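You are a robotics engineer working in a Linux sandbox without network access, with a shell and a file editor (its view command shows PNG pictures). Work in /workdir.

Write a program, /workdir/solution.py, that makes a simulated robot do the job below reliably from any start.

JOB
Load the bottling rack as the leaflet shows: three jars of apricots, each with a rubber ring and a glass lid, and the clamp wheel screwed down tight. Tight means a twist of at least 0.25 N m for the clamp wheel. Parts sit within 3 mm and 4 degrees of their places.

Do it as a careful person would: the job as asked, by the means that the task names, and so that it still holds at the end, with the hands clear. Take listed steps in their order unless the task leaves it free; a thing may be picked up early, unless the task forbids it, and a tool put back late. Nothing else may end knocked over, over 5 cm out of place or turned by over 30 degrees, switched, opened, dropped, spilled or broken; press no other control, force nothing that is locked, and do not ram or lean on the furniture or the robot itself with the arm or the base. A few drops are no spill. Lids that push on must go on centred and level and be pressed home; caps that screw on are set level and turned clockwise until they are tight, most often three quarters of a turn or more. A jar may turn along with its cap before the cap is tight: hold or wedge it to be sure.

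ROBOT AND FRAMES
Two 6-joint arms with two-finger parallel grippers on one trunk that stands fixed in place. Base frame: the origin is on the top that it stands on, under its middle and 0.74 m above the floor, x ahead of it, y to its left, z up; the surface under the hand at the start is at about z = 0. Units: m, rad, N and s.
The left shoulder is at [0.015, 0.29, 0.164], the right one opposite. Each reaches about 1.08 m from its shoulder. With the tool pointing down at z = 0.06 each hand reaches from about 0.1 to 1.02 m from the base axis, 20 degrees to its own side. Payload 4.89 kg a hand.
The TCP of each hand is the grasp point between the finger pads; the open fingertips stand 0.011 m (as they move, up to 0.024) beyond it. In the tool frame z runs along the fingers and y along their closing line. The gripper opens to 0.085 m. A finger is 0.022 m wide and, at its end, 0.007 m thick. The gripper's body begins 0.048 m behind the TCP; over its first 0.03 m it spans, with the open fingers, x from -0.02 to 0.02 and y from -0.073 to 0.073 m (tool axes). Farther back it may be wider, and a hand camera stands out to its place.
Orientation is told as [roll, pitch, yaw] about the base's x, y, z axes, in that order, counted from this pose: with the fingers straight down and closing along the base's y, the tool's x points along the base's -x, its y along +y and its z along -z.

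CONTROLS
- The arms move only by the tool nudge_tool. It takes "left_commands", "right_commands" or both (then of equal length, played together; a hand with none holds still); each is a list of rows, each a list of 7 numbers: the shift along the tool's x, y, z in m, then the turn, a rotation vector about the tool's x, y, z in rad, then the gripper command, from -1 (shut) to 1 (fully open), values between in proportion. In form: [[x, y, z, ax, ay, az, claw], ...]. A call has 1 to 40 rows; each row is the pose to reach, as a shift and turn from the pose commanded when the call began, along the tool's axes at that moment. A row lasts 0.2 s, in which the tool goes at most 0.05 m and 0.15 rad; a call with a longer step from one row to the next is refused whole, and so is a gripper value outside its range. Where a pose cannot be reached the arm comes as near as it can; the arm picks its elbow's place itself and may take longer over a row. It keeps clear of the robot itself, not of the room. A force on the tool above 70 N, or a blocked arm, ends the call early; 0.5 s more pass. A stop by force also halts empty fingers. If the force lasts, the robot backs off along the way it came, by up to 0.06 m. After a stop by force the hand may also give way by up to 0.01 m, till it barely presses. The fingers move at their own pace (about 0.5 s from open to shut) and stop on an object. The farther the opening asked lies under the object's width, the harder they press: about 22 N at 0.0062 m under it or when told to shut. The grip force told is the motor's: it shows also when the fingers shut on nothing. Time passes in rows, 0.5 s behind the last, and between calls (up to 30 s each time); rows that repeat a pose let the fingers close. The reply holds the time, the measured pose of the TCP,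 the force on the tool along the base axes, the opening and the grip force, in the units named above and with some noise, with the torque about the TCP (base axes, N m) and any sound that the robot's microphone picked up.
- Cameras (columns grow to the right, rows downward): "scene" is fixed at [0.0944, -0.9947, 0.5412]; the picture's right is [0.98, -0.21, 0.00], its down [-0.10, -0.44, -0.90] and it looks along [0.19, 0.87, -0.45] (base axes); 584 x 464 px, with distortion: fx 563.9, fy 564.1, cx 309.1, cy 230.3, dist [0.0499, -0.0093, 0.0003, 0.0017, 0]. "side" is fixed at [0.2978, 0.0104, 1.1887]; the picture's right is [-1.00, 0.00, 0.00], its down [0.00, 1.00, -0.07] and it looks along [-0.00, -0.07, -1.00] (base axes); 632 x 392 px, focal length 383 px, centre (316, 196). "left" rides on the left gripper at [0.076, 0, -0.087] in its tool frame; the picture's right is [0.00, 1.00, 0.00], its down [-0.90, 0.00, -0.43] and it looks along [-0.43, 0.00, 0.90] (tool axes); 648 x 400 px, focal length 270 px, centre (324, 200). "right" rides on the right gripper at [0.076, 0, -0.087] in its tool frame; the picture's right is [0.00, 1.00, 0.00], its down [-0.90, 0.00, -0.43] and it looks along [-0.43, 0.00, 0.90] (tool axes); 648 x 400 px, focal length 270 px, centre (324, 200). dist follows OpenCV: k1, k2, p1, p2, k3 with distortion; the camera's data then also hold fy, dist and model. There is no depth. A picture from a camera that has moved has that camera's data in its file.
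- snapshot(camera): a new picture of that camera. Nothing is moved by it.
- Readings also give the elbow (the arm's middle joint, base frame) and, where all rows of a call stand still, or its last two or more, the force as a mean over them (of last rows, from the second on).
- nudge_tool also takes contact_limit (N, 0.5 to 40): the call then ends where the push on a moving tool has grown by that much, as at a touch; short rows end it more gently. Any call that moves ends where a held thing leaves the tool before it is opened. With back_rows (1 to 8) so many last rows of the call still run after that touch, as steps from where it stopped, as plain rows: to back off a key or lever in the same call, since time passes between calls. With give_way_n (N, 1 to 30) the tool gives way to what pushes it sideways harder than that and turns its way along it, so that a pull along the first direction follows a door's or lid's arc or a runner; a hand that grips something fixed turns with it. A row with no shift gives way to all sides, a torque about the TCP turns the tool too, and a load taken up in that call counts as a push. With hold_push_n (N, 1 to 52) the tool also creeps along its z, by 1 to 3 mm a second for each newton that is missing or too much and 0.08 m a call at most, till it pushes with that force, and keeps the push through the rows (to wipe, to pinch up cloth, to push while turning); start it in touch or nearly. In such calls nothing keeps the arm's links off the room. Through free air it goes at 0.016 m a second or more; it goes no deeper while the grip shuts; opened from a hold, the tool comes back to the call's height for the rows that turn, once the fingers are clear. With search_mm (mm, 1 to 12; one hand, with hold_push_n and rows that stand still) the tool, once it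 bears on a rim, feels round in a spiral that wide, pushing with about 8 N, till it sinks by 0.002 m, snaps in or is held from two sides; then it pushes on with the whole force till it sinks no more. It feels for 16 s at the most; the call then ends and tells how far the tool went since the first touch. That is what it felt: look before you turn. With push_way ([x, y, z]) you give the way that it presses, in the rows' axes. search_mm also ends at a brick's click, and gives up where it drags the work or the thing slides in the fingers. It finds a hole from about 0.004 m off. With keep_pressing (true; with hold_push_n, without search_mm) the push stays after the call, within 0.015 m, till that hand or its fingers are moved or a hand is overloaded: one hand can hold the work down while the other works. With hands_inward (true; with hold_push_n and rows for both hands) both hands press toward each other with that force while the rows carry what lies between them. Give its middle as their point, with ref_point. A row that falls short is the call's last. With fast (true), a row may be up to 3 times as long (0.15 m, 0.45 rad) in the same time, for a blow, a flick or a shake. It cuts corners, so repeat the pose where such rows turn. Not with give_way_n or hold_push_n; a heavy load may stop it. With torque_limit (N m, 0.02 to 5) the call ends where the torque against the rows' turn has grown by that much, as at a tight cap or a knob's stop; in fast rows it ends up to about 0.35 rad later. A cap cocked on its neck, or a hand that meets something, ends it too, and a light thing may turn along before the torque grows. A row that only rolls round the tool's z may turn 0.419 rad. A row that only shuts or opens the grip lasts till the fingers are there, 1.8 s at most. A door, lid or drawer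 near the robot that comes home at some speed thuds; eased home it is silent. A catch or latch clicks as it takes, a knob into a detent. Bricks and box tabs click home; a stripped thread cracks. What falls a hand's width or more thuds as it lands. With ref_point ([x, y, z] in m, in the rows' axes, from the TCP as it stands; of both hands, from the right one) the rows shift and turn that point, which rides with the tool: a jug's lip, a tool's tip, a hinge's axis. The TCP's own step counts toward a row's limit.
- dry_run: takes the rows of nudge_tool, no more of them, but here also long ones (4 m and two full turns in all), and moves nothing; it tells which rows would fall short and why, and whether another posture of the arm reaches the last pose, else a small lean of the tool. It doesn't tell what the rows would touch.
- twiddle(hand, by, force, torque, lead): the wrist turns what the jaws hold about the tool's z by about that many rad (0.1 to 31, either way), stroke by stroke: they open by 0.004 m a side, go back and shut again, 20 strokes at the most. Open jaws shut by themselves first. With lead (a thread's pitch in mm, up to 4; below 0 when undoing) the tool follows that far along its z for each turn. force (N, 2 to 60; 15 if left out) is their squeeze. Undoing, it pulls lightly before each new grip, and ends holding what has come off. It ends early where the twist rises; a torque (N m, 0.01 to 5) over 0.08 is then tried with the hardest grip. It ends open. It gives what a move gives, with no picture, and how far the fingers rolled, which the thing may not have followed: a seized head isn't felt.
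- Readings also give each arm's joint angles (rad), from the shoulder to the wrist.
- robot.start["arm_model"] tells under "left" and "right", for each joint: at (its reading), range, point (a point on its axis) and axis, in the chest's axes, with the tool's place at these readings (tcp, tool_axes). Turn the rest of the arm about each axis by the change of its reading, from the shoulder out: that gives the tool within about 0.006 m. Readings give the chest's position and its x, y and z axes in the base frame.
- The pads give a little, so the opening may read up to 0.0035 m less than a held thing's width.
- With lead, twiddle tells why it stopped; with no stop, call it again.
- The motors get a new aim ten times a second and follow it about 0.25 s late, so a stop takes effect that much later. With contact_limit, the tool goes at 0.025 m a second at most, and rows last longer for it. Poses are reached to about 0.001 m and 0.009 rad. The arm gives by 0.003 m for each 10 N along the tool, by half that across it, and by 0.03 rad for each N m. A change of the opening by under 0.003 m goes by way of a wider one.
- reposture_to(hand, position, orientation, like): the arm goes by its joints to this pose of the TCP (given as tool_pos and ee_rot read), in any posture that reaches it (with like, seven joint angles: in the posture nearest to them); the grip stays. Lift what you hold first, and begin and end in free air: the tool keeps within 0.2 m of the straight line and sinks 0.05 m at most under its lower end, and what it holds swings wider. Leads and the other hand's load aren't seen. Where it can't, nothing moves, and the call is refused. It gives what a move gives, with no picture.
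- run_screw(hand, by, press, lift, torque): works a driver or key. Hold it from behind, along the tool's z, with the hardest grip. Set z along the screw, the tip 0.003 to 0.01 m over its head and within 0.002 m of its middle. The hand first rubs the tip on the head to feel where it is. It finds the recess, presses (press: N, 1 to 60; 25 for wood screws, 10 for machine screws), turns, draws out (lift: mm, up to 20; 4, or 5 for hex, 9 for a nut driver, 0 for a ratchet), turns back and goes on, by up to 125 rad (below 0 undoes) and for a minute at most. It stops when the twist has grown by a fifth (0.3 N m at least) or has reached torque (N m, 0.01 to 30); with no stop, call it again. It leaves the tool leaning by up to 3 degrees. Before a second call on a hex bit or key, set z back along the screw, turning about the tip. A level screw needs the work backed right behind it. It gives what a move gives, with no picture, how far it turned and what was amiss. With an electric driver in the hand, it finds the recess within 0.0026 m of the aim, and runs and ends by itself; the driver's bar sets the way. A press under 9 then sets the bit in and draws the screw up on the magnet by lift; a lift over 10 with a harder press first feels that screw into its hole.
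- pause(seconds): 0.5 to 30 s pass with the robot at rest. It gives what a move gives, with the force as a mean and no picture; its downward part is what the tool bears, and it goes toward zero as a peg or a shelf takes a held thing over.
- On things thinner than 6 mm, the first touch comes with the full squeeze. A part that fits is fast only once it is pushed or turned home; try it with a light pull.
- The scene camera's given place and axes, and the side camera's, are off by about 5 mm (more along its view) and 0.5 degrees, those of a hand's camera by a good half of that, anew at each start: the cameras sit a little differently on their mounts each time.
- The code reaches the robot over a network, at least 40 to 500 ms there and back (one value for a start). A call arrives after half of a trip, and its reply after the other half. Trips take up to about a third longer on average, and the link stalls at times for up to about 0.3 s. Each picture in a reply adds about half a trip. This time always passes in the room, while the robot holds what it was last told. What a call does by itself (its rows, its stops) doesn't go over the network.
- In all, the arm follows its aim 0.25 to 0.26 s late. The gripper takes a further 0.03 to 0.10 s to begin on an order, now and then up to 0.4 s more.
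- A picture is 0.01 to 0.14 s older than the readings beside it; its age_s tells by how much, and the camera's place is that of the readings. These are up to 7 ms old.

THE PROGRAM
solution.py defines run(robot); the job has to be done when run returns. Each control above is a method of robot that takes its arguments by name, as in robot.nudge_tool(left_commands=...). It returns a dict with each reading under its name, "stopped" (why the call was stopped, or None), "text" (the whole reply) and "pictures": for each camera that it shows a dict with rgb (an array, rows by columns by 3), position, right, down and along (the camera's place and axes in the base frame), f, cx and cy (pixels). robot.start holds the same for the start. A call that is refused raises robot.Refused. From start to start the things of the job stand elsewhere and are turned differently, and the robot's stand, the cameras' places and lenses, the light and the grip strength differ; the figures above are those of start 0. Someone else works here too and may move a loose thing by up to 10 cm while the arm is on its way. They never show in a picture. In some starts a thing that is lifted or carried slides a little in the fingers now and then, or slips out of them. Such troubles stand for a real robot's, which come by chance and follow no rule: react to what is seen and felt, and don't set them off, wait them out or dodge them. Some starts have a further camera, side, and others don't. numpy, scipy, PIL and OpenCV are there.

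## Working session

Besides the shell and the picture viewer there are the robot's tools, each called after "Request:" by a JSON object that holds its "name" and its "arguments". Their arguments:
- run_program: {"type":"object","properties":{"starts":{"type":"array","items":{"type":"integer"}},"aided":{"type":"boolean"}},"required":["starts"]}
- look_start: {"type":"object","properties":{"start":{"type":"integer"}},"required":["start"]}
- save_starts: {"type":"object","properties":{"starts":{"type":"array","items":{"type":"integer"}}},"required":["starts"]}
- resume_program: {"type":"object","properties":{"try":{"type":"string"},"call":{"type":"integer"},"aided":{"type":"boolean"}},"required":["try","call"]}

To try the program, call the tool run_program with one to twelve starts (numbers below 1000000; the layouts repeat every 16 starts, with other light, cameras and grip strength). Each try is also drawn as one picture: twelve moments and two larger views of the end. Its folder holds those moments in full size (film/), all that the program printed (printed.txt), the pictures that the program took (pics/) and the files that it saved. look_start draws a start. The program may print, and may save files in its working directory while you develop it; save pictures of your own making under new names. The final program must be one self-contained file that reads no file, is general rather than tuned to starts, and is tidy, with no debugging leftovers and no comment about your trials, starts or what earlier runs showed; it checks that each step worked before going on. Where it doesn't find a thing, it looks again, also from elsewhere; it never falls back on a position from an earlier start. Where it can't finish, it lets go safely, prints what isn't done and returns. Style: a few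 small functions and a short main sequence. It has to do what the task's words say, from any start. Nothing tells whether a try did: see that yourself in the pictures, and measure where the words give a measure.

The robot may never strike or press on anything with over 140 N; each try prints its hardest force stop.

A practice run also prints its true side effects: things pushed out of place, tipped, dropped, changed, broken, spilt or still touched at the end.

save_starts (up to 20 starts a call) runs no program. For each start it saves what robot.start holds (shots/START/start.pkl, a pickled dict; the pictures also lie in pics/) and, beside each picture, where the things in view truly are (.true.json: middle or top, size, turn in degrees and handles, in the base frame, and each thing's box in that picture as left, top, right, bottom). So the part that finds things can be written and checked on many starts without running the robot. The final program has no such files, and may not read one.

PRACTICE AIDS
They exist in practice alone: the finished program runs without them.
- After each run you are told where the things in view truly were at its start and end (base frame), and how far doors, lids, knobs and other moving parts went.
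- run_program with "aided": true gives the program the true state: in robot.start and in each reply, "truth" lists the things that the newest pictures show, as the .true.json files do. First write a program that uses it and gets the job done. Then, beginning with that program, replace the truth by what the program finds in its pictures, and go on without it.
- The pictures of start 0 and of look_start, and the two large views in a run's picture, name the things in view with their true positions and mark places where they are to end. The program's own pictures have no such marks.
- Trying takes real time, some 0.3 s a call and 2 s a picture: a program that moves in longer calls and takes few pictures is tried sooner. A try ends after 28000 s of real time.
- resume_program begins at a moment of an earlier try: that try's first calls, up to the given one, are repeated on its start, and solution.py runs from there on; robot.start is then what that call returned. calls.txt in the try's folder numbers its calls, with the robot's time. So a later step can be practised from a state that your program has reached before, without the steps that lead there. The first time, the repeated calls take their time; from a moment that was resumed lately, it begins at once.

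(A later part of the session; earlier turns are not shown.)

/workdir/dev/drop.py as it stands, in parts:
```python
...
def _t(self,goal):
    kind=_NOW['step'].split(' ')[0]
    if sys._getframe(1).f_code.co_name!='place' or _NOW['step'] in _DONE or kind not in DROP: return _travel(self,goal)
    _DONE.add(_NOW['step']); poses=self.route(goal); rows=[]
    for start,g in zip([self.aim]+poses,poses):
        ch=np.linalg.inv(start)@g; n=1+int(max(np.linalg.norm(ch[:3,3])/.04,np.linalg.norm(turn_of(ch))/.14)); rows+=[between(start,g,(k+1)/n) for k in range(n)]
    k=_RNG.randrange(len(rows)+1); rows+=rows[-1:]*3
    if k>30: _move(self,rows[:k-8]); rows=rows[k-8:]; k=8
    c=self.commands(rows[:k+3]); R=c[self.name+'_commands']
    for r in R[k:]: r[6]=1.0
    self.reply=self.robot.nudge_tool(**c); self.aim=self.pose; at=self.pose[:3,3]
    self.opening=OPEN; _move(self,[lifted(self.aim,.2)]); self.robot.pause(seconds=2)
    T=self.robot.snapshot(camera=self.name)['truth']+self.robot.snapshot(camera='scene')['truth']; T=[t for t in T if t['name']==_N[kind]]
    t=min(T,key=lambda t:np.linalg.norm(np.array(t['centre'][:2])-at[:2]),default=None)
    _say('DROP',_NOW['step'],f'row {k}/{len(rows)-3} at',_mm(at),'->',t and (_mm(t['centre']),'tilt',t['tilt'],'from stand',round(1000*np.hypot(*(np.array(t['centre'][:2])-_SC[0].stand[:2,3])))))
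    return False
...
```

Request:
{"name": "run_program", "arguments": {"starts": [28,29,30,31,32,33,34,37,38,41], "aided": true}}

```text
start 28: the program ran to its end; ended at 2178 s after 1252 calls; force stops 0; side effects: none; picture: runs/019_start28/film.png
truly, at the start (base frame, m): iron jar stand middle [0.261, -0.032, 0.05], turned 85.0 degrees; jar of apricots middle [0.448, -0.06, 0.034], turned 22.0 degrees; rubber ring middle [0.261, -0.197, 0.019], turned -94.0 degrees; glass lid middle [0.11, -0.176, 0.007], turned -145.0 degrees; jar of apricots middle [0.15, 0.179, 0.034], turned -132.0 degrees; rubber ring middle [0.255, -0.282, 0.019], turned -94.0 degrees; glass lid middle [0.415, -0.359, 0.007], turned -11.0 degrees; jar of apricots middle [0.151, 0.325, 0.034], turned -30.0 degrees; rubber ring middle [0.25, -0.367, 0.019], turned -94.0 degrees; glass lid middle [0.387, -0.442, 0.007], turned 4.0 degrees; clamp wheel middle [0.387, 0.212, 0.018], turned -107.0 degrees; leaflet middle [0.613, -0.107, 0.133], turned -94.0 degrees; ring rest middle [0.255, -0.282, 0.009], turned -94.0 degrees
truly, at the end (base frame, m): iron jar stand middle [0.261, -0.032, 0.05], turned 85.0 degrees; jar of apricots middle [0.291, 0.01, 0.04], turned 45.0 degrees; rubber ring middle [0.291, 0.011, 0.068], turned -76.0 degrees; glass lid middle [0.29, 0.01, 0.076], turned 55.0 degrees; jar of apricots middle [0.21, -0.026, 0.04], turned -49.0 degrees; rubber ring middle [0.236, -0.235, 0.014], turned -69.0 degrees; glass lid middle [0.21, -0.026, 0.076], turned -127.0 degrees; jar of apricots middle [0.283, -0.08, 0.04], turned 115.0 degrees; rubber ring middle [0.21, -0.026, 0.068], turned 159.0 degrees; glass lid middle [0.2, 0.151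, 0.007], turned 35.0 degrees; clamp wheel middle [0.342, 0.025, 0.06], turned -112.0 degrees
The rack is loaded and the wheel is tight.

start 29: the program ran to its end; ended at 4076 s after 1846 calls; force stops 0; side effects: none; picture: runs/019_start29/film.png
truly, at the start (base frame, m): iron jar stand middle [0.324, 0.083, 0.05], turned -97.0 degrees; jar of apricots middle [0.482, 0.457, 0.034], turned -134.0 degrees; rubber ring middle [0.237, -0.077, 0.019], turned -90.0 degrees; glass lid middle [0.147, 0.072, 0.007], turned 125.0 degrees; jar of apricots middle [0.177, 0.238, 0.034], turned 94.0 degrees; rubber ring middle [0.237, -0.162, 0.019], turned -90.0 degrees; glass lid middle [0.415, -0.374, 0.007], turned -100.0 degrees; jar of apricots middle [0.23, 0.418, 0.034], turned -95.0 degrees; rubber ring middle [0.236, -0.247, 0.019], turned -90.0 degrees; glass lid middle [0.36, -0.218, 0.007], turned -60.0 degrees; clamp wheel middle [0.353, 0.271, 0.018], turned 76.0 degrees; leaflet middle [0.549, 0.168, 0.133], turned -90.0 degrees
truly, at the end (base frame, m): iron jar stand middle [0.324, 0.083, 0.05], turned -97.0 degrees; jar of apricots middle [0.305, 0.13, 0.04], turned -69.0 degrees; rubber ring middle [0.291, 0.09, 0.029], turned 121.0 degrees; glass lid middle [0.376, 0.074, 0.076], turned 170.0 degrees; jar of apricots middle [0.376, 0.075, 0.04], turned 51.0 degrees; rubber ring middle [0.376, 0.074, 0.068], turned -138.0 degrees; glass lid middle [0.415, -0.374, 0.007], turned -100.0 degrees; jar of apricots middle [0.292, 0.04, 0.04], turned -102.0 degrees; rubber ring middle [0.305, 0.13, 0.068], turned 52.0 degrees; glass lid middle [0.38, -0.1, 0.007], turned -35.0 degrees; clamp wheel middle [0.324, 0.083,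 0.106], turned 42.0 degrees; leaflet middle [0.549, 0.168, 0.133], turned -90.0 degrees; ring rest middle [0.237, -0.162, 0.009], turned -90.0 degrees
The rack is loaded and the wheel is tight.

start 30: the program ran to its end; ended at 2729 s after 1618 calls; force stops 0; side effects: none; picture: runs/019_start30/film.png
truly, at the start (base frame, m): iron jar stand middle [0.264, -0.018, 0.05], turned 5.0 degrees; jar of apricots middle [0.208, 0.22, 0.034], turned 139.0 degrees; rubber ring middle [0.234, -0.216, 0.019], turned -113.0 degrees; glass lid middle [0.43, -0.118, 0.007], turned 42.0 degrees; jar of apricots middle [0.301, 0.336, 0.034], turned 129.0 degrees; rubber ring middle [0.201, -0.295, 0.019], turned -113.0 degrees; glass lid middle [0.434, 0.117, 0.007], turned 39.0 degrees; jar of apricots middle [0.095, 0.295, 0.034], turned 173.0 degrees; rubber ring middle [0.168, -0.373, 0.019], turned -113.0 degrees; glass lid middle [0.347, -0.428, 0.007], turned -32.0 degrees; clamp wheel middle [0.49, 0.253, 0.018], turned -174.0 degrees; leaflet middle [0.635, -0.109, 0.133], turned -88.0 degrees
truly, at the end (base frame, m): iron jar stand middle [0.264, -0.017, 0.05], turned 5.0 degrees; jar of apricots middle [0.312, -0.04, 0.04], turned 84.0 degrees; rubber ring middle [0.312, -0.04, 0.068], turned 6.0 degrees; glass lid middle [0.259, 0.035, 0.076], turned -165.0 degrees; jar of apricots middle [0.26, 0.034, 0.04], turned 148.0 degrees; rubber ring middle [0.26, 0.034, 0.068], turned -176.0 degrees; glass lid middle [0.313, -0.04, 0.076], turned 36.0 degrees; jar of apricots middle [0.221, -0.047, 0.04], turned 144.0 degrees; rubber ring middle [0.169, -0.373, 0.019], turned -113.0 degrees; glass lid middle [0.378, -0.206, 0.007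], turned 7.0 degrees; clamp wheel middle [0.264, -0.017, 0.106], turned 156.0 degrees; ring rest middle [0.201, -0.295, 0.009], turned -113.0 degrees
The rack is loaded and the wheel is tight.

start 31: the program ran to its end; ended at 531 s after 283 calls; force stops 0; side effects: bt ring1 is still touched; picture: runs/019_start31/film.png
truly, at the start (base frame, m): iron jar stand middle [0.252, -0.076, 0.05], turned 139.0 degrees; jar of apricots middle [0.206, 0.141, 0.034], turned 125.0 degrees; rubber ring middle [0.296, -0.332, 0.019], turned -85.0 degrees; glass lid middle [0.111, -0.304, 0.007], turned -175.0 degrees; jar of apricots middle [0.095, 0.146, 0.034], turned -27.0 degrees; rubber ring middle [0.303, -0.417, 0.019], turned -85.0 degrees; glass lid middle [0.51, -0.415, 0.007], turned 136.0 degrees; jar of apricots middle [0.146, 0.32, 0.034], turned -173.0 degrees; rubber ring middle [0.31, -0.501, 0.019], turned -85.0 degrees; glass lid middle [0.42, -0.275, 0.007], turned 11.0 degrees; clamp wheel middle [0.356, 0.151, 0.018], turned 115.0 degrees; leaflet middle [0.609, -0.026, 0.133], turned -94.0 degrees; ring rest middle [0.303, -0.417, 0.009], turned -85.0 degrees
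truly, at the end (base frame, m): iron jar stand middle [0.252, -0.076, 0.05], turned 139.0 degrees; jar of apricots middle [0.235, -0.027, 0.04], turned -111.0 degrees; rubber ring middle [0.303, -0.085, 0.068], turned -158.0 degrees; glass lid middle [0.111, -0.304, 0.007], turned -175.0 degrees; jar of apricots middle [0.303, -0.085, 0.04], turned -23.0 degrees; rubber ring middle [0.158, -0.351, 0.025], turned -144.0 degrees; glass lid middle [0.51, -0.415, 0.007], turned 136.0 degrees; jar of apricots middle [0.218, -0.116, 0.04], turned 56.0 degrees; rubber ring middle [0.235, -0.026, 0.068], turned 53.0 degrees; glass lid middle [0.42, -0.275, 0.007], turned 11.0 degrees; clamp wheel middle [0.356, 0.151, 0.018], turned 115.0 degrees; ring rest middle [0.303, -0.417, 0.009], turned -85.0 degrees
Stopped: row 1 steps farther than a row can; nothing moved. Not done: ring 3, lid 1, lid 2, lid 3, wheel 1, tightening the wheel.

start 32: the program ran to its end; ended at 1480 s after 879 calls; force stops 0; side effects: bt lid2 was dropped, not set down; bt lid0 was dropped, not set down; bt lid1 was dropped, not set down; picture: runs/019_start32/film.png
truly, at the start (base frame, m): iron jar stand middle [0.346, 0.005, 0.05], turned -101.0 degrees; jar of apricots middle [0.297, -0.167, 0.034], turned -14.0 degrees; rubber ring middle [0.294, -0.272, 0.019], turned -115.0 degrees; glass lid middle [0.425, -0.404, 0.007], turned 126.0 degrees; jar of apricots middle [0.368, 0.347, 0.034], turned -65.0 degrees; rubber ring middle [0.258, -0.349, 0.019], turned -115.0 degrees; glass lid middle [0.433, -0.223, 0.007], turned -95.0 degrees; jar of apricots middle [0.158, 0.081, 0.034], turned 5.0 degrees; rubber ring middle [0.221, -0.426, 0.019], turned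 -115.0 degrees; glass lid middle [0.452, -0.503, 0.007], turned 159.0 degrees; clamp wheel middle [0.185, 0.23, 0.018], turned -99.0 degrees; leaflet middle [0.633, -0.155, 0.133], turned -85.0 degrees; ring rest middle [0.258, -0.349, 0.009], turned -115.0 degrees
truly, at the end (base frame, m): iron jar stand middle [0.346, 0.005, 0.05], turned -101.0 degrees; jar of apricots middle [0.313, -0.035, 0.04], turned -84.0 degrees; rubber ring middle [0.396, -0.005, 0.068], turned -54.0 degrees; glass lid middle [0.397, -0.005, 0.076], turned 144.0 degrees; jar of apricots middle [0.396, -0.005, 0.04], turned -120.0 degrees; rubber ring middle [0.329, 0.052, 0.068], turned -34.0 degrees; glass lid middle [0.377, -0.04, 0.033], turned 135.0 degrees; jar of apricots middle [0.329, 0.053, 0.04], turned 143.0 degrees; rubber ring middle [0.312, -0.035, 0.068], turned 44.0 degrees; glass lid middle [0.328, 0.052, 0.076], turned -52.0 degrees; clamp wheel middle [0.355, 0.214, 0.018], turned 145.0 degrees
The rack is loaded and the wheel is tight.

start 33: the program ran to its end; ended at 2461 s after 1460 calls; force stops 0; side effects: bt ring2 on the floor; picture: runs/019_start33/film.png
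truly, at the start (base frame, m): iron jar stand middle [0.36, -0.026, 0.05], turned -88.0 degrees; jar of apricots middle [0.28, 0.123, 0.034], turned -118.0 degrees; rubber ring middle [0.177, -0.185, 0.019], turned -73.0 degrees; glass lid middle [0.437, -0.255, 0.007], turned 176.0 degrees; jar of apricots middle [0.165, 0.04, 0.034], turned 85.0 degrees; rubber ring middle [0.201, -0.266, 0.019], turned -73.0 degrees; glass lid middle [0.21, -0.069, 0.007], turned 163.0 degrees; jar of apricots middle [0.262, 0.333, 0.034], turned 74.0 degrees; rubber ring middle [0.225, -0.348, 0.019], turned -73.0 degrees; glass lid middle [0.333, -0.206, 0.007], turned 162.0 degrees; clamp wheel middle [0.397, 0.286, 0.018], turned -163.0 degrees; leaflet middle [0.641, 0.065, 0.133], turned -95.0 degrees
truly, at the end (base frame, m): iron jar stand middle [0.41, -0.064, 0.05], turned -88.0 degrees; jar of apricots middle [0.381, -0.02, 0.04], turned -70.0 degrees; rubber ring middle [0.213, -0.175, 0.009], turned -73.0 degrees; glass lid middle [0.2, -0.001, 0.007], turned 150.0 degrees; jar of apricots middle [0.463, -0.062, 0.04], turned 42.0 degrees; rubber ring middle [0.463, -0.063, 0.068], turned -11.0 degrees; glass lid middle [0.462, -0.062, 0.076], turned 136.0 degrees; jar of apricots middle [0.386, -0.11, 0.04], turned -89.0 degrees; rubber ring middle [-1.385, 0.346, -0.713], turned -5.0 degrees; glass lid middle [0.512, -0.013, 0.01], turned -23.0 degrees; clamp wheel middle [0.41, -0.064, 0.106], turned 176.0 degrees; leaflet middle [0.649, 0.066, 0.133], turned -92.0 degrees; ring rest middle [0.201, -0.266, 0.009], turned -73.0 degrees
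The rack is loaded and the wheel is tight.

start 34: the program ran to its end; ended at 2650 s after 1130 calls; force stops 0; side effects: bt clamp was dropped, not set down; bt lid2 was dropped, not set down; bt lid0 was dropped, not set down; picture: runs/019_start34/film.png
truly, at the start (base frame, m): iron jar stand middle [0.304, -0.002, 0.05], turned -45.0 degrees; jar of apricots middle [0.281, 0.485, 0.034], turned -59.0 degrees; rubber ring middle [0.223, -0.207, 0.019], turned -93.0 degrees; glass lid middle [0.316, -0.402, 0.007], turned -129.0 degrees; jar of apricots middle [0.454, 0.333, 0.034], turned -150.0 degrees; rubber ring middle [0.218, -0.292, 0.019], turned -93.0 degrees; glass lid middle [0.416, -0.468, 0.007], turned 125.0 degrees; jar of apricots middle [0.402, 0.172, 0.034], turned -85.0 degrees; rubber ring middle [0.214, -0.376, 0.019], turned -93.0 degrees; glass lid middle [0.332, -0.287, 0.007], turned -131.0 degrees; clamp wheel middle [0.168, 0.234, 0.018], turned -127.0 degrees; leaflet middle [0.581, -0.009, 0.133], turned -99.0 degrees
truly, at the end (base frame, m): iron jar stand middle [0.305, -0.002, 0.05], turned -46.0 degrees; jar of apricots middle [0.317, -0.052, 0.04], turned -149.0 degrees; rubber ring middle [0.344, 0.034, 0.068], turned 48.0 degrees; glass lid middle [0.318, -0.051, 0.076], turned -125.0 degrees; jar of apricots middle [0.255, 0.01, 0.04], turned -54.0 degrees; rubber ring middle [0.254, 0.011, 0.068], turned -98.0 degrees; glass lid middle [0.416, -0.468, 0.007], turned 125.0 degrees; jar of apricots middle [0.343, 0.034, 0.04], turned -93.0 degrees; rubber ring middle [0.318, -0.052, 0.068], turned -46.0 degrees; glass lid middle [0.255, 0.01, 0.076], turned -105.0 degrees; clamp wheel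 middle [0.305, -0.002, 0.106], turned -149.0 degrees; leaflet middle [0.592, -0.005, 0.133], turned -97.0 degrees; ring rest middle [0.218, -0.292, 0.009], turned -93.0 degrees
The rack is loaded and the wheel is tight.

start 37: the program ran to its end; ended at 2659 s after 1688 calls; force stops 0; side effects: none; picture: runs/019_start37/film.png
truly, at the start (base frame, m): iron jar stand middle [0.305, 0.0, 0.05], turned -90.0 degrees; jar of apricots middle [0.187, 0.299, 0.034], turned -69.0 degrees; rubber ring middle [0.352, -0.206, 0.019], turned -68.0 degrees; glass lid middle [0.437, 0.051, 0.007], turned -89.0 degrees; jar of apricots middle [0.141, -0.002, 0.034], turned -83.0 degrees; rubber ring middle [0.384, -0.285, 0.019], turned -68.0 degrees; glass lid middle [0.205, -0.135, 0.007], turned 2.0 degrees; jar of apricots middle [0.475, 0.234, 0.034], turned 15.0 degrees; rubber ring middle [0.416, -0.364, 0.019], turned -68.0 degrees; glass lid middle [0.094, -0.232, 0.007], turned 58.0 degrees; clamp wheel middle [0.326, 0.227, 0.018], turned -95.0 degrees; leaflet middle [0.644, 0.014, 0.133], turned -90.0 degrees; ring rest middle [0.384, -0.285, 0.009], turned -68.0 degrees
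truly, at the end (base frame, m): iron jar stand middle [0.305, 0.0, 0.05], turned -90.0 degrees; jar of apricots middle [0.356, -0.001, 0.04], turned -110.0 degrees; rubber ring middle [0.352, -0.206, 0.019], turned -68.0 degrees; glass lid middle [0.349, 0.069, 0.013], turned -31.0 degrees; jar of apricots middle [0.277, -0.046, 0.04], turned 23.0 degrees; rubber ring middle [0.357, -0.001, 0.068], turned -14.0 degrees; glass lid middle [0.355, -0.001, 0.076], turned -27.0 degrees; jar of apricots middle [0.28, 0.046, 0.04], turned 77.0 degrees; rubber ring middle [0.405, -0.376, 0.016], turned -67.0 degrees; glass lid middle [0.201, -0.149, 0.007], turned -15.0 degrees; clamp wheel middle [0.325, 0.038, 0.098], turned -110.0 degrees
The rack is loaded and the wheel is tight.

start 38: the program ran to its end; ended at 3823 s after 2079 calls; force stops 0; side effects: none; picture: runs/019_start38/film.png
truly, at the start (base frame, m): iron jar stand middle [0.279, -0.01, 0.05], turned -24.0 degrees; jar of apricots middle [0.342, 0.379, 0.034], turned 32.0 degrees; rubber ring middle [0.206, -0.199, 0.019], turned -71.0 degrees; glass lid middle [0.404, -0.185, 0.007], turned -5.0 degrees; jar of apricots middle [0.129, 0.173, 0.034], turned -149.0 degrees; rubber ring middle [0.234, -0.279, 0.019], turned -71.0 degrees; glass lid middle [0.359, -0.296, 0.007], turned -168.0 degrees; jar of apricots middle [0.157, 0.27, 0.034], turned 7.0 degrees; rubber ring middle [0.263, -0.359, 0.019], turned -71.0 degrees; glass lid middle [0.518, -0.281, 0.007], turned 4.0 degrees; clamp wheel middle [0.388, 0.2, 0.018], turned 86.0 degrees; leaflet middle [0.623, 0.056, 0.133], turned -81.0 degrees; ring rest middle [0.234, -0.279, 0.009], turned -71.0 degrees
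truly, at the end (base frame, m): iron jar stand middle [0.28, -0.01, 0.05], turned -24.0 degrees; jar of apricots middle [0.301, 0.038, 0.04], turned 24.0 degrees; rubber ring middle [0.311, -0.052, 0.068], turned -60.0 degrees; glass lid middle [0.273, 0.094, 0.011], turned 136.0 degrees; jar of apricots middle [0.227, -0.016, 0.04], turned -169.0 degrees; rubber ring middle [0.34, -0.008, 0.015], turned 20.0 degrees; glass lid middle [0.301, 0.038, 0.076], turned -55.0 degrees; jar of apricots middle [0.311, -0.053, 0.04], turned -94.0 degrees; rubber ring middle [0.301, 0.038, 0.068], turned 51.0 degrees; glass lid middle [0.379, -0.2, 0.007], turned -55.0 degrees; clamp wheel middle [0.299, -0.104, 0.059], turned 25.0 degrees
The rack is loaded and the wheel is tight.

start 41: the program ran to its end; ended at 2116 s after 1208 calls; force stops 0; side effects: bt lid2 was dropped, not set down; bt clamp was dropped, not set down; bt lid1 was dropped, not set down; bt lid0 was dropped, not set down; picture: runs/019_start41/film.png
truly, at the start (base frame, m): iron jar stand middle [0.275, -0.018, 0.05], turned -91.0 degrees; jar of apricots middle [0.151, 0.184, 0.034], turned 81.0 degrees; rubber ring middle [0.224, -0.177, 0.019], turned -101.0 degrees; glass lid middle [0.282, -0.479, 0.007], turned 9.0 degrees; jar of apricots middle [0.4, 0.393, 0.034], turned 90.0 degrees; rubber ring middle [0.208, -0.261, 0.019], turned -101.0 degrees; glass lid middle [0.33, -0.346, 0.007], turned -60.0 degrees; jar of apricots middle [0.264, 0.379, 0.034], turned 83.0 degrees; rubber ring middle [0.191, -0.344, 0.019], turned -101.0 degrees; glass lid middle [0.421, -0.204, 0.007], turned -130.0 degrees; clamp wheel middle [0.339, 0.223, 0.018], turned 105.0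 degrees; leaflet middle [0.577, 0.081, 0.133], turned -95.0 degrees; ring rest middle [0.208, -0.261, 0.009], turned -101.0 degrees
truly, at the end (base frame, m): iron jar stand middle [0.275, -0.018, 0.05], turned -91.0 degrees; jar of apricots middle [0.249, 0.028, 0.04], turned 113.0 degrees; rubber ring middle [0.327, -0.02, 0.068], turned -95.0 degrees; glass lid middle [0.38, -0.2, 0.007], turned 3.0 degrees; jar of apricots middle [0.327, -0.02, 0.04], turned 48.0 degrees; rubber ring middle [0.275, -0.026, 0.027], turned -105.0 degrees; glass lid middle [0.249, 0.029, 0.076], turned -47.0 degrees; jar of apricots middle [0.247, -0.062, 0.04], turned 67.0 degrees; rubber ring middle [0.249, 0.028, 0.068], turned -31.0 degrees; glass lid middle [0.326, -0.021, 0.076], turned -57.0 degrees; clamp wheel middle [0.275, -0.018, 0.106], turned 96.0 degrees; leaflet middle [0.577, 0.081, 0.133], turned -95.0 degrees; ring rest middle [0.208, -0.261, 0.009], turned -101.0 degrees
The rack is loaded and the wheel is tight.
```

```bash
cd /workdir; for d in runs/019_*; do echo "# $(basename $d)"; grep -h "DROP\|RESULT" $d/trace.txt | grep -v "RESULT jar" | awk '/DROP/{printf "%s%s %s ", $3,$4,$6; for(i=12;i<=NF;i++) printf "%s ",$i} /RESULT/{print "=> " $3 $4, $5}' | tr -d "(),'" | sed 's/from stand/r/; s/\.0//g'; done
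```

```text
# 019_start28
ring0 11/14 390 14 2 tilt 180 r 136 => ring0 ok
ring1 6/24 236 -235 14 tilt 20 r 205 => ring1 ok
=> ring2 STUCK
lid0 22/24 442 123 7 tilt 0 r 238 => lid0 ok
lid1 1/22 402 -364 7 tilt 0 r 361 => lid1 ok
lid2 11/18 369 -229 7 tilt 0 r 225 => lid2 STUCK
wheel0 12/12 342 25 60 tilt 61 r 98 => wheel0 STUCK
# 019_start29
ring0 6/14 285 -23 9 tilt 2 r 113 => ring0 ok
ring1 8/13 300 80 78 tilt 46 r 25 => ring1 ok
=> ring2 STUCK
lid0 1/14 146 74 7 tilt 0 r 179 => lid0 ok
lid1 10/30 383 -61 7 tilt 180 r 155 => lid1 STUCK
lid2 5/16 357 -85 7 tilt 180 r 171 => lid2 STUCK
wheel0 1/13 352 267 18 tilt 0 r 187 => wheel0 ok
# 019_start30
ring0 11/12 380 -98 2 tilt 180 r 141 => ring0 ok
ring1 1/33 280 -319 2 tilt 180 r 302 => ring1 ok
=> ring2 STUCK
lid0 1/12 432 113 7 tilt 0 r 213 => lid0 ok
lid1 0/28 429 -117 7 tilt 0 r 192 => lid1 ok
lid2 7/23 415 -355 7 tilt 0 r 370 => lid2 STUCK
wheel0 0/14 487 260 18 tilt 0 r 356 => wheel0 ok
# 019_start31
ring0 11/13 379 -97 2 tilt 180 r 128 => ring0 ok
ring1 1/28 356 -439 6 tilt 170 r 377 => ring1 ok
# 019_start32
ring0 6/15 340 -194 2 tilt 0 r 199 => ring0 ok
ring1 8/13 354 136 2 tilt 180 r 132 => ring1 ok
ring2 16/16 268 -127 2 tilt 180 r 153 => ring2 ok
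lid0 3/18 427 -401 7 tilt 0 r 414 => lid0 ok
lid1 14/25 353 -178 7 tilt 0 r 183 => lid1 ok
lid2 12/13 377 -40 33 tilt 90 r 55 => lid2 STUCK
wheel0 8/14 355 214 18 tilt 180 r 209 => wheel0 STUCK
# 019_start33
ring0 4/16 213 -175 9 tilt 15 r 226 => ring0 ok
ring1 8/12 462 -63 68 tilt 0 r 52 => ring1 STUCK
=> ring2 STUCK
lid0 12/12 512 -13 10 tilt 173 r 114 => lid0 ok
lid1 12/24 462 -62 76 tilt 0 r 52 => lid1 STUCK
lid2 17/34 290 -66 7 tilt 0 r 119 => lid2 STUCK
wheel0 0/15 393 288 18 tilt 0 r 352 => wheel0 ok
# 019_start34
ring0 18/21 406 63 2 tilt 180 r 121 => ring0 ok
ring1 13/26 341 35 68 tilt 180 r 52 => ring1 ok
ring2 4/15 217 -374 19 tilt 0 r 382 => ring2 ok
lid0 18/21 477 76 7 tilt 180 r 190 => lid0 STUCK
lid1 29/36 211 76 7 tilt 0 r 122 => lid1 ok
lid2 5/15 331 -350 7 tilt 0 r 349 => lid2 ok
wheel0 5/14 203 195 18 tilt 0 r 222 => wheel0 ok
# 019_start37
ring0 1/18 405 -376 16 tilt 20 r 390 => ring0 ok
=> ring1 STUCK
=> ring2 STUCK
lid0 0/14 204 -135 7 tilt 0 r 166 => lid0 ok
lid1 11/22 349 69 13 tilt 0 r 84 => lid1 STUCK
lid2 9/14 255 -107 7 tilt 0 r 118 => lid2 STUCK
wheel0 12/12 325 38 98 tilt 11 r 44 => wheel0 STUCK
# 019_start38
ring0 3/12 199 -201 19 tilt 0 r 207 => ring0 ok
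ring1 20/27 339 -8 15 tilt 163 r 60 => ring1 ok
=> ring2 STUCK
lid0 8/9 412 -89 7 tilt 180 r 154 => lid0 STUCK
lid1 12/19 273 94 11 tilt 172 r 105 => lid1 ok
lid2 13/22 296 -143 7 tilt 0 r 134 => lid2 STUCK
wheel0 12/14 299 -104 59 tilt 57 r 95 => wheel0 STUCK
# 019_start41
ring0 13/13 409 -10 2 tilt 180 r 134 => ring0 ok
ring1 12/14 275 -26 27 tilt 49 r 9 => ring1 ok
=> ring2 STUCK
lid0 6/12 438 -27 7 tilt 0 r 163 => lid0 ok
lid1 2/15 329 -343 7 tilt 0 r 330 => lid1 ok
lid2 15/27 380 -257 7 tilt 0 r 261 => lid2 STUCK
wheel0 6/12 324 129 18 tilt 0 r 155 => wheel0 ok
```

```bash
cd /workdir; ls; ls runs | tail -30; wc -l src/*; cat dev/build.sh; cat dev/wrap.py; cat dev/drop.py; cat dev/sum.sh
```

```text
dev
pics
runs
shots
solution.py
src
src_v2
src_v3
start0
017_start15
017_start2
017_start3
017_start4
017_start5
017_start6
017_start8
017_start9
018_start16
018_start17
018_start18
018_start19
018_start20
018_start21
018_start22
018_start23
018_start24
018_start25
018_start26
018_start27
019_start28
019_start29
019_start30
019_start31
019_start32
019_start33
019_start34
019_start37
019_start38
019_start41
   93 src/a_head.py
  277 src/b_vision.py
  131 src/c_motion.py
  405 src/d_job.py
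  906 total
#!/bin/bash
cd /workdir; cat src/a_head.py src/b_vision.py src/c_motion.py src/d_job.py > solution.py
[ "$1" = dev ] && cat dev/wrap.py >> solution.py
python -m py_compile solution.py && wc -l solution.py; rm -rf __pycache__


# ======== development wrapper
import pickle, sys, traceback
_LOG, _NOW = [], dict(t=0, truth=None, looks=0, step='')
_N={'jar':'jar of apricots','ring':'rubber ring','lid':'glass lid','wheel':'clamp wheel','stand':'iron jar stand'}
_out=open('trace.txt','w')
def _say(*a): print(f"{_NOW['t']:5.0f}",*a,file=_out,flush=True)
def _mm(a): return ' '.join(f'{x*1000:.1f}' for x in a)
def _look(self):
    s=self.robot.snapshot(camera=self.name); _NOW['truth']=s.get('truth'); _NOW['t']=s.get('time_s',_NOW['t'])
    p=s['pictures'][self.name]
    _LOG.append(dict(hand=self.name,tag=sys._getframe(1).f_code.co_name,step=_NOW['step'],pose=self.pose,w=self.read('grip_width'),mount=self.mount,truth=s.get('truth'),t=_NOW['t'],fits=[],
        pic={k:(cv2.imencode('.png',v)[1] if k=='rgb' else v) for k,v in p.items()}))
    return View(p,self.pose,self.mount,self.read('grip_width'))
Arm.look=_look
_fit=fit
def fit(view,kind,guess,slack,*a):
    pose,q=_fit(view,kind,guess,slack,*a); who=sys._getframe(1).f_code.co_name
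    if who not in('fit_stand','<listcomp>','fit_mount'):
        _LOG[-1]['fits'].append(dict(who=who,kind=kind,guess=guess,pose=pose,q=q,slack=slack))
        e=''
        T=[t for t in (_NOW['truth'] or []) if t['name']==_N[kind]]
        if T:
            c=carry(pose,np.array([0,0,.05 if kind=='stand' else HEIGHT[kind]/2])); t=min(T,key=lambda t:np.linalg.norm(t['centre']-c))
            e=f"| err {_mm(c-t['centre'])} ttilt {t['tilt']}"
        _say(f"  [{len(_LOG)-1}] {who} {kind} q {q:.2f} at {_mm(pose[:3,3])} d {_mm((np.linalg.inv(guess)@pose)[:3,3])} tilt {np.degrees(tilt(pose)):.1f} {e}")
    return pose,q
_move=Arm.move
def _m(self,poses,step=0.04,**o):
    ok=_move(self,poses,step,**o); _NOW['t']=self.reply['time_s']; who=sys._getframe(1).f_code.co_name
    snd=[l for l in self.reply['text'].split('\n') if not l.startswith(('left','right','chest','time','stopped','stops so far','hardest press'))]
    miss=np.linalg.norm((self.pose-poses[-1])[:3,3])
    if not ok or snd or 'search_mm' in o or miss>.0025 or (who=='lower' and o) or (who=='tighten' and self.opening==0):
        _say(f"  move {who} {self.name} at {_mm(self.pose[:3,3])} off {_mm((self.pose-poses[-1])[:3,3])} F {self.read('wrist_force')} Tz {self.read('ft_torque')[2]} w {self.read('grip_width')}",(self.reply['stopped'] or '').split('): ')[-1][:40],snd or '')
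    return ok
Arm.move=_m
_reaches=Arm.reaches
def _r(self,poses):
    t=self.robot.dry_run(**self.commands(poses)); ok="every row is in reach" in t
    if not ok: _say('  dry',self.name,np.round(self.polar(poses[-1]),2),len(poses),t['text'].split('(',1)[-1][:75].replace('\n',' '))
    return ok
Arm.reaches=_r
def _traced(name,show):
    f=globals()[name]
    def g(*a,**k):
        if name=='mount': _NOW['step']=f'{a[1]} {a[2]}'; _say('==',_NOW['step'])
        r=f(*a,**k); s=show(a,r)
        if s: _say(name,s)
        return r
    globals()[name]=g
_traced('mount',lambda a,r:'')
_traced('plan_pick',lambda a,r:r and f"{r[0].name} {np.round(r[0].polar(r[1]),2)} at {_mm(r[1][:3,3])}" or 'NONE')
_traced('pick',lambda a,r:r and f"held {_mm(np.linalg.inv(r[1])[:3,3])} w {r[0].read('grip_width')}" or 'FAILED')
_traced('lower',lambda a,r:f"{r} {_mm((a[0].pose-a[2])[:3,3])}")
_traced('set_aside',lambda a,r:'done')
_traced('place',lambda a,r:'' if r is not None else 'FAILED')
_traced('squeeze',lambda a,r:'done')
_traced('feel_top',lambda a,r:f'{r*1000:.1f}')
_traced('survey',lambda a,r:str([(k,(p[:3,3]*1000).round().astype(int).tolist()) for k,p in a[0].loose]))
_traced('fit_mount',lambda a,r:f"{len(a[0])} views q {r[2]:.2f} stand {_mm(r[1][:2,3])} mount {_mm((np.linalg.inv(a[1])@r[0])[:3,3])}")
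_run=run
def run(robot):
    try: _run(robot)
    finally: pickle.dump(_LOG,open('log.pkl','wb'))


# ======== drop test: opens the fingers once per part, somewhere along the carry
import random
_DONE=set(); _travel=Arm.travel; _RNG=random.Random()
def _t(self,goal):
    kind=_NOW['step'].split(' ')[0]
    if sys._getframe(1).f_code.co_name!='place' or _NOW['step'] in _DONE or kind not in DROP: return _travel(self,goal)
    _DONE.add(_NOW['step']); poses=self.route(goal); rows=[]
    for start,g in zip([self.aim]+poses,poses):
        ch=np.linalg.inv(start)@g; n=1+int(max(np.linalg.norm(ch[:3,3])/.04,np.linalg.norm(turn_of(ch))/.14)); rows+=[between(start,g,(k+1)/n) for k in range(n)]
    k=_RNG.randrange(len(rows)+1); rows+=rows[-1:]*3
    if k>30: _move(self,rows[:k-8]); rows=rows[k-8:]; k=8
    c=self.commands(rows[:k+3]); R=c[self.name+'_commands']
    for r in R[k:]: r[6]=1.0
    self.reply=self.robot.nudge_tool(**c); self.aim=self.pose; at=self.pose[:3,3]
    self.opening=OPEN; _move(self,[lifted(self.aim,.2)]); self.robot.pause(seconds=2)
    T=self.robot.snapshot(camera=self.name)['truth']+self.robot.snapshot(camera='scene')['truth']; T=[t for t in T if t['name']==_N[kind]]
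    t=min(T,key=lambda t:np.linalg.norm(np.array(t['centre'][:2])-at[:2]),default=None)
    _say('DROP',_NOW['step'],f'row {k}/{len(rows)-3} at',_mm(at),'->',t and (_mm(t['centre']),'tilt',t['tilt'],'from stand',round(1000*np.hypot(*(np.array(t['centre'][:2])-_SC[0].stand[:2,3])))))
    return False
Arm.travel=_t
_mount=mount; _SC=[None]
def mount(scene,kind,index):
    _SC[0]=scene; _RNG.seed(int(scene.arms[0].robot.start['left_tool_pos'][0]*1e4+scene.arms[0].robot.start['pictures']['left']['rgb'].sum())*31+len(kind)*7+index+ord(kind[0]))
    try: _mount(scene,kind,index); _say('RESULT',kind,index,'ok')
    except Stuck as e:
        _say('RESULT',kind,index,'STUCK',e)
        if kind=='jar': raise
def tighten(scene): pass
#!/bin/bash
cd /workdir
for d in runs/$1_*; do t=$d/trace.txt; echo "$(basename $d) sq $(grep -c '^ *[0-9]* squeeze' $t) pickfail $(grep -c 'pick FAILED' $t) placefail $(grep -c 'place FAILED' $t) lowerF $(grep -c 'lower False' $t) lost: $(awk '/==/{s=$3 $4} /held thing left/{printf s"/"$3" "}' $t) search: $(awk '/==/{s=$3 $4} /went since/{printf s" "}' $t) | maxF $(grep -o 'F \[[^]]*\]' $t | tr -d 'F[],' | awk '{f=sqrt($1*$1+$2*$2+$3*$3); if(f>m)m=f} END{printf "%d",m}') | $(tail -1 $d/printed.txt | cut -c1-50)"; done
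```

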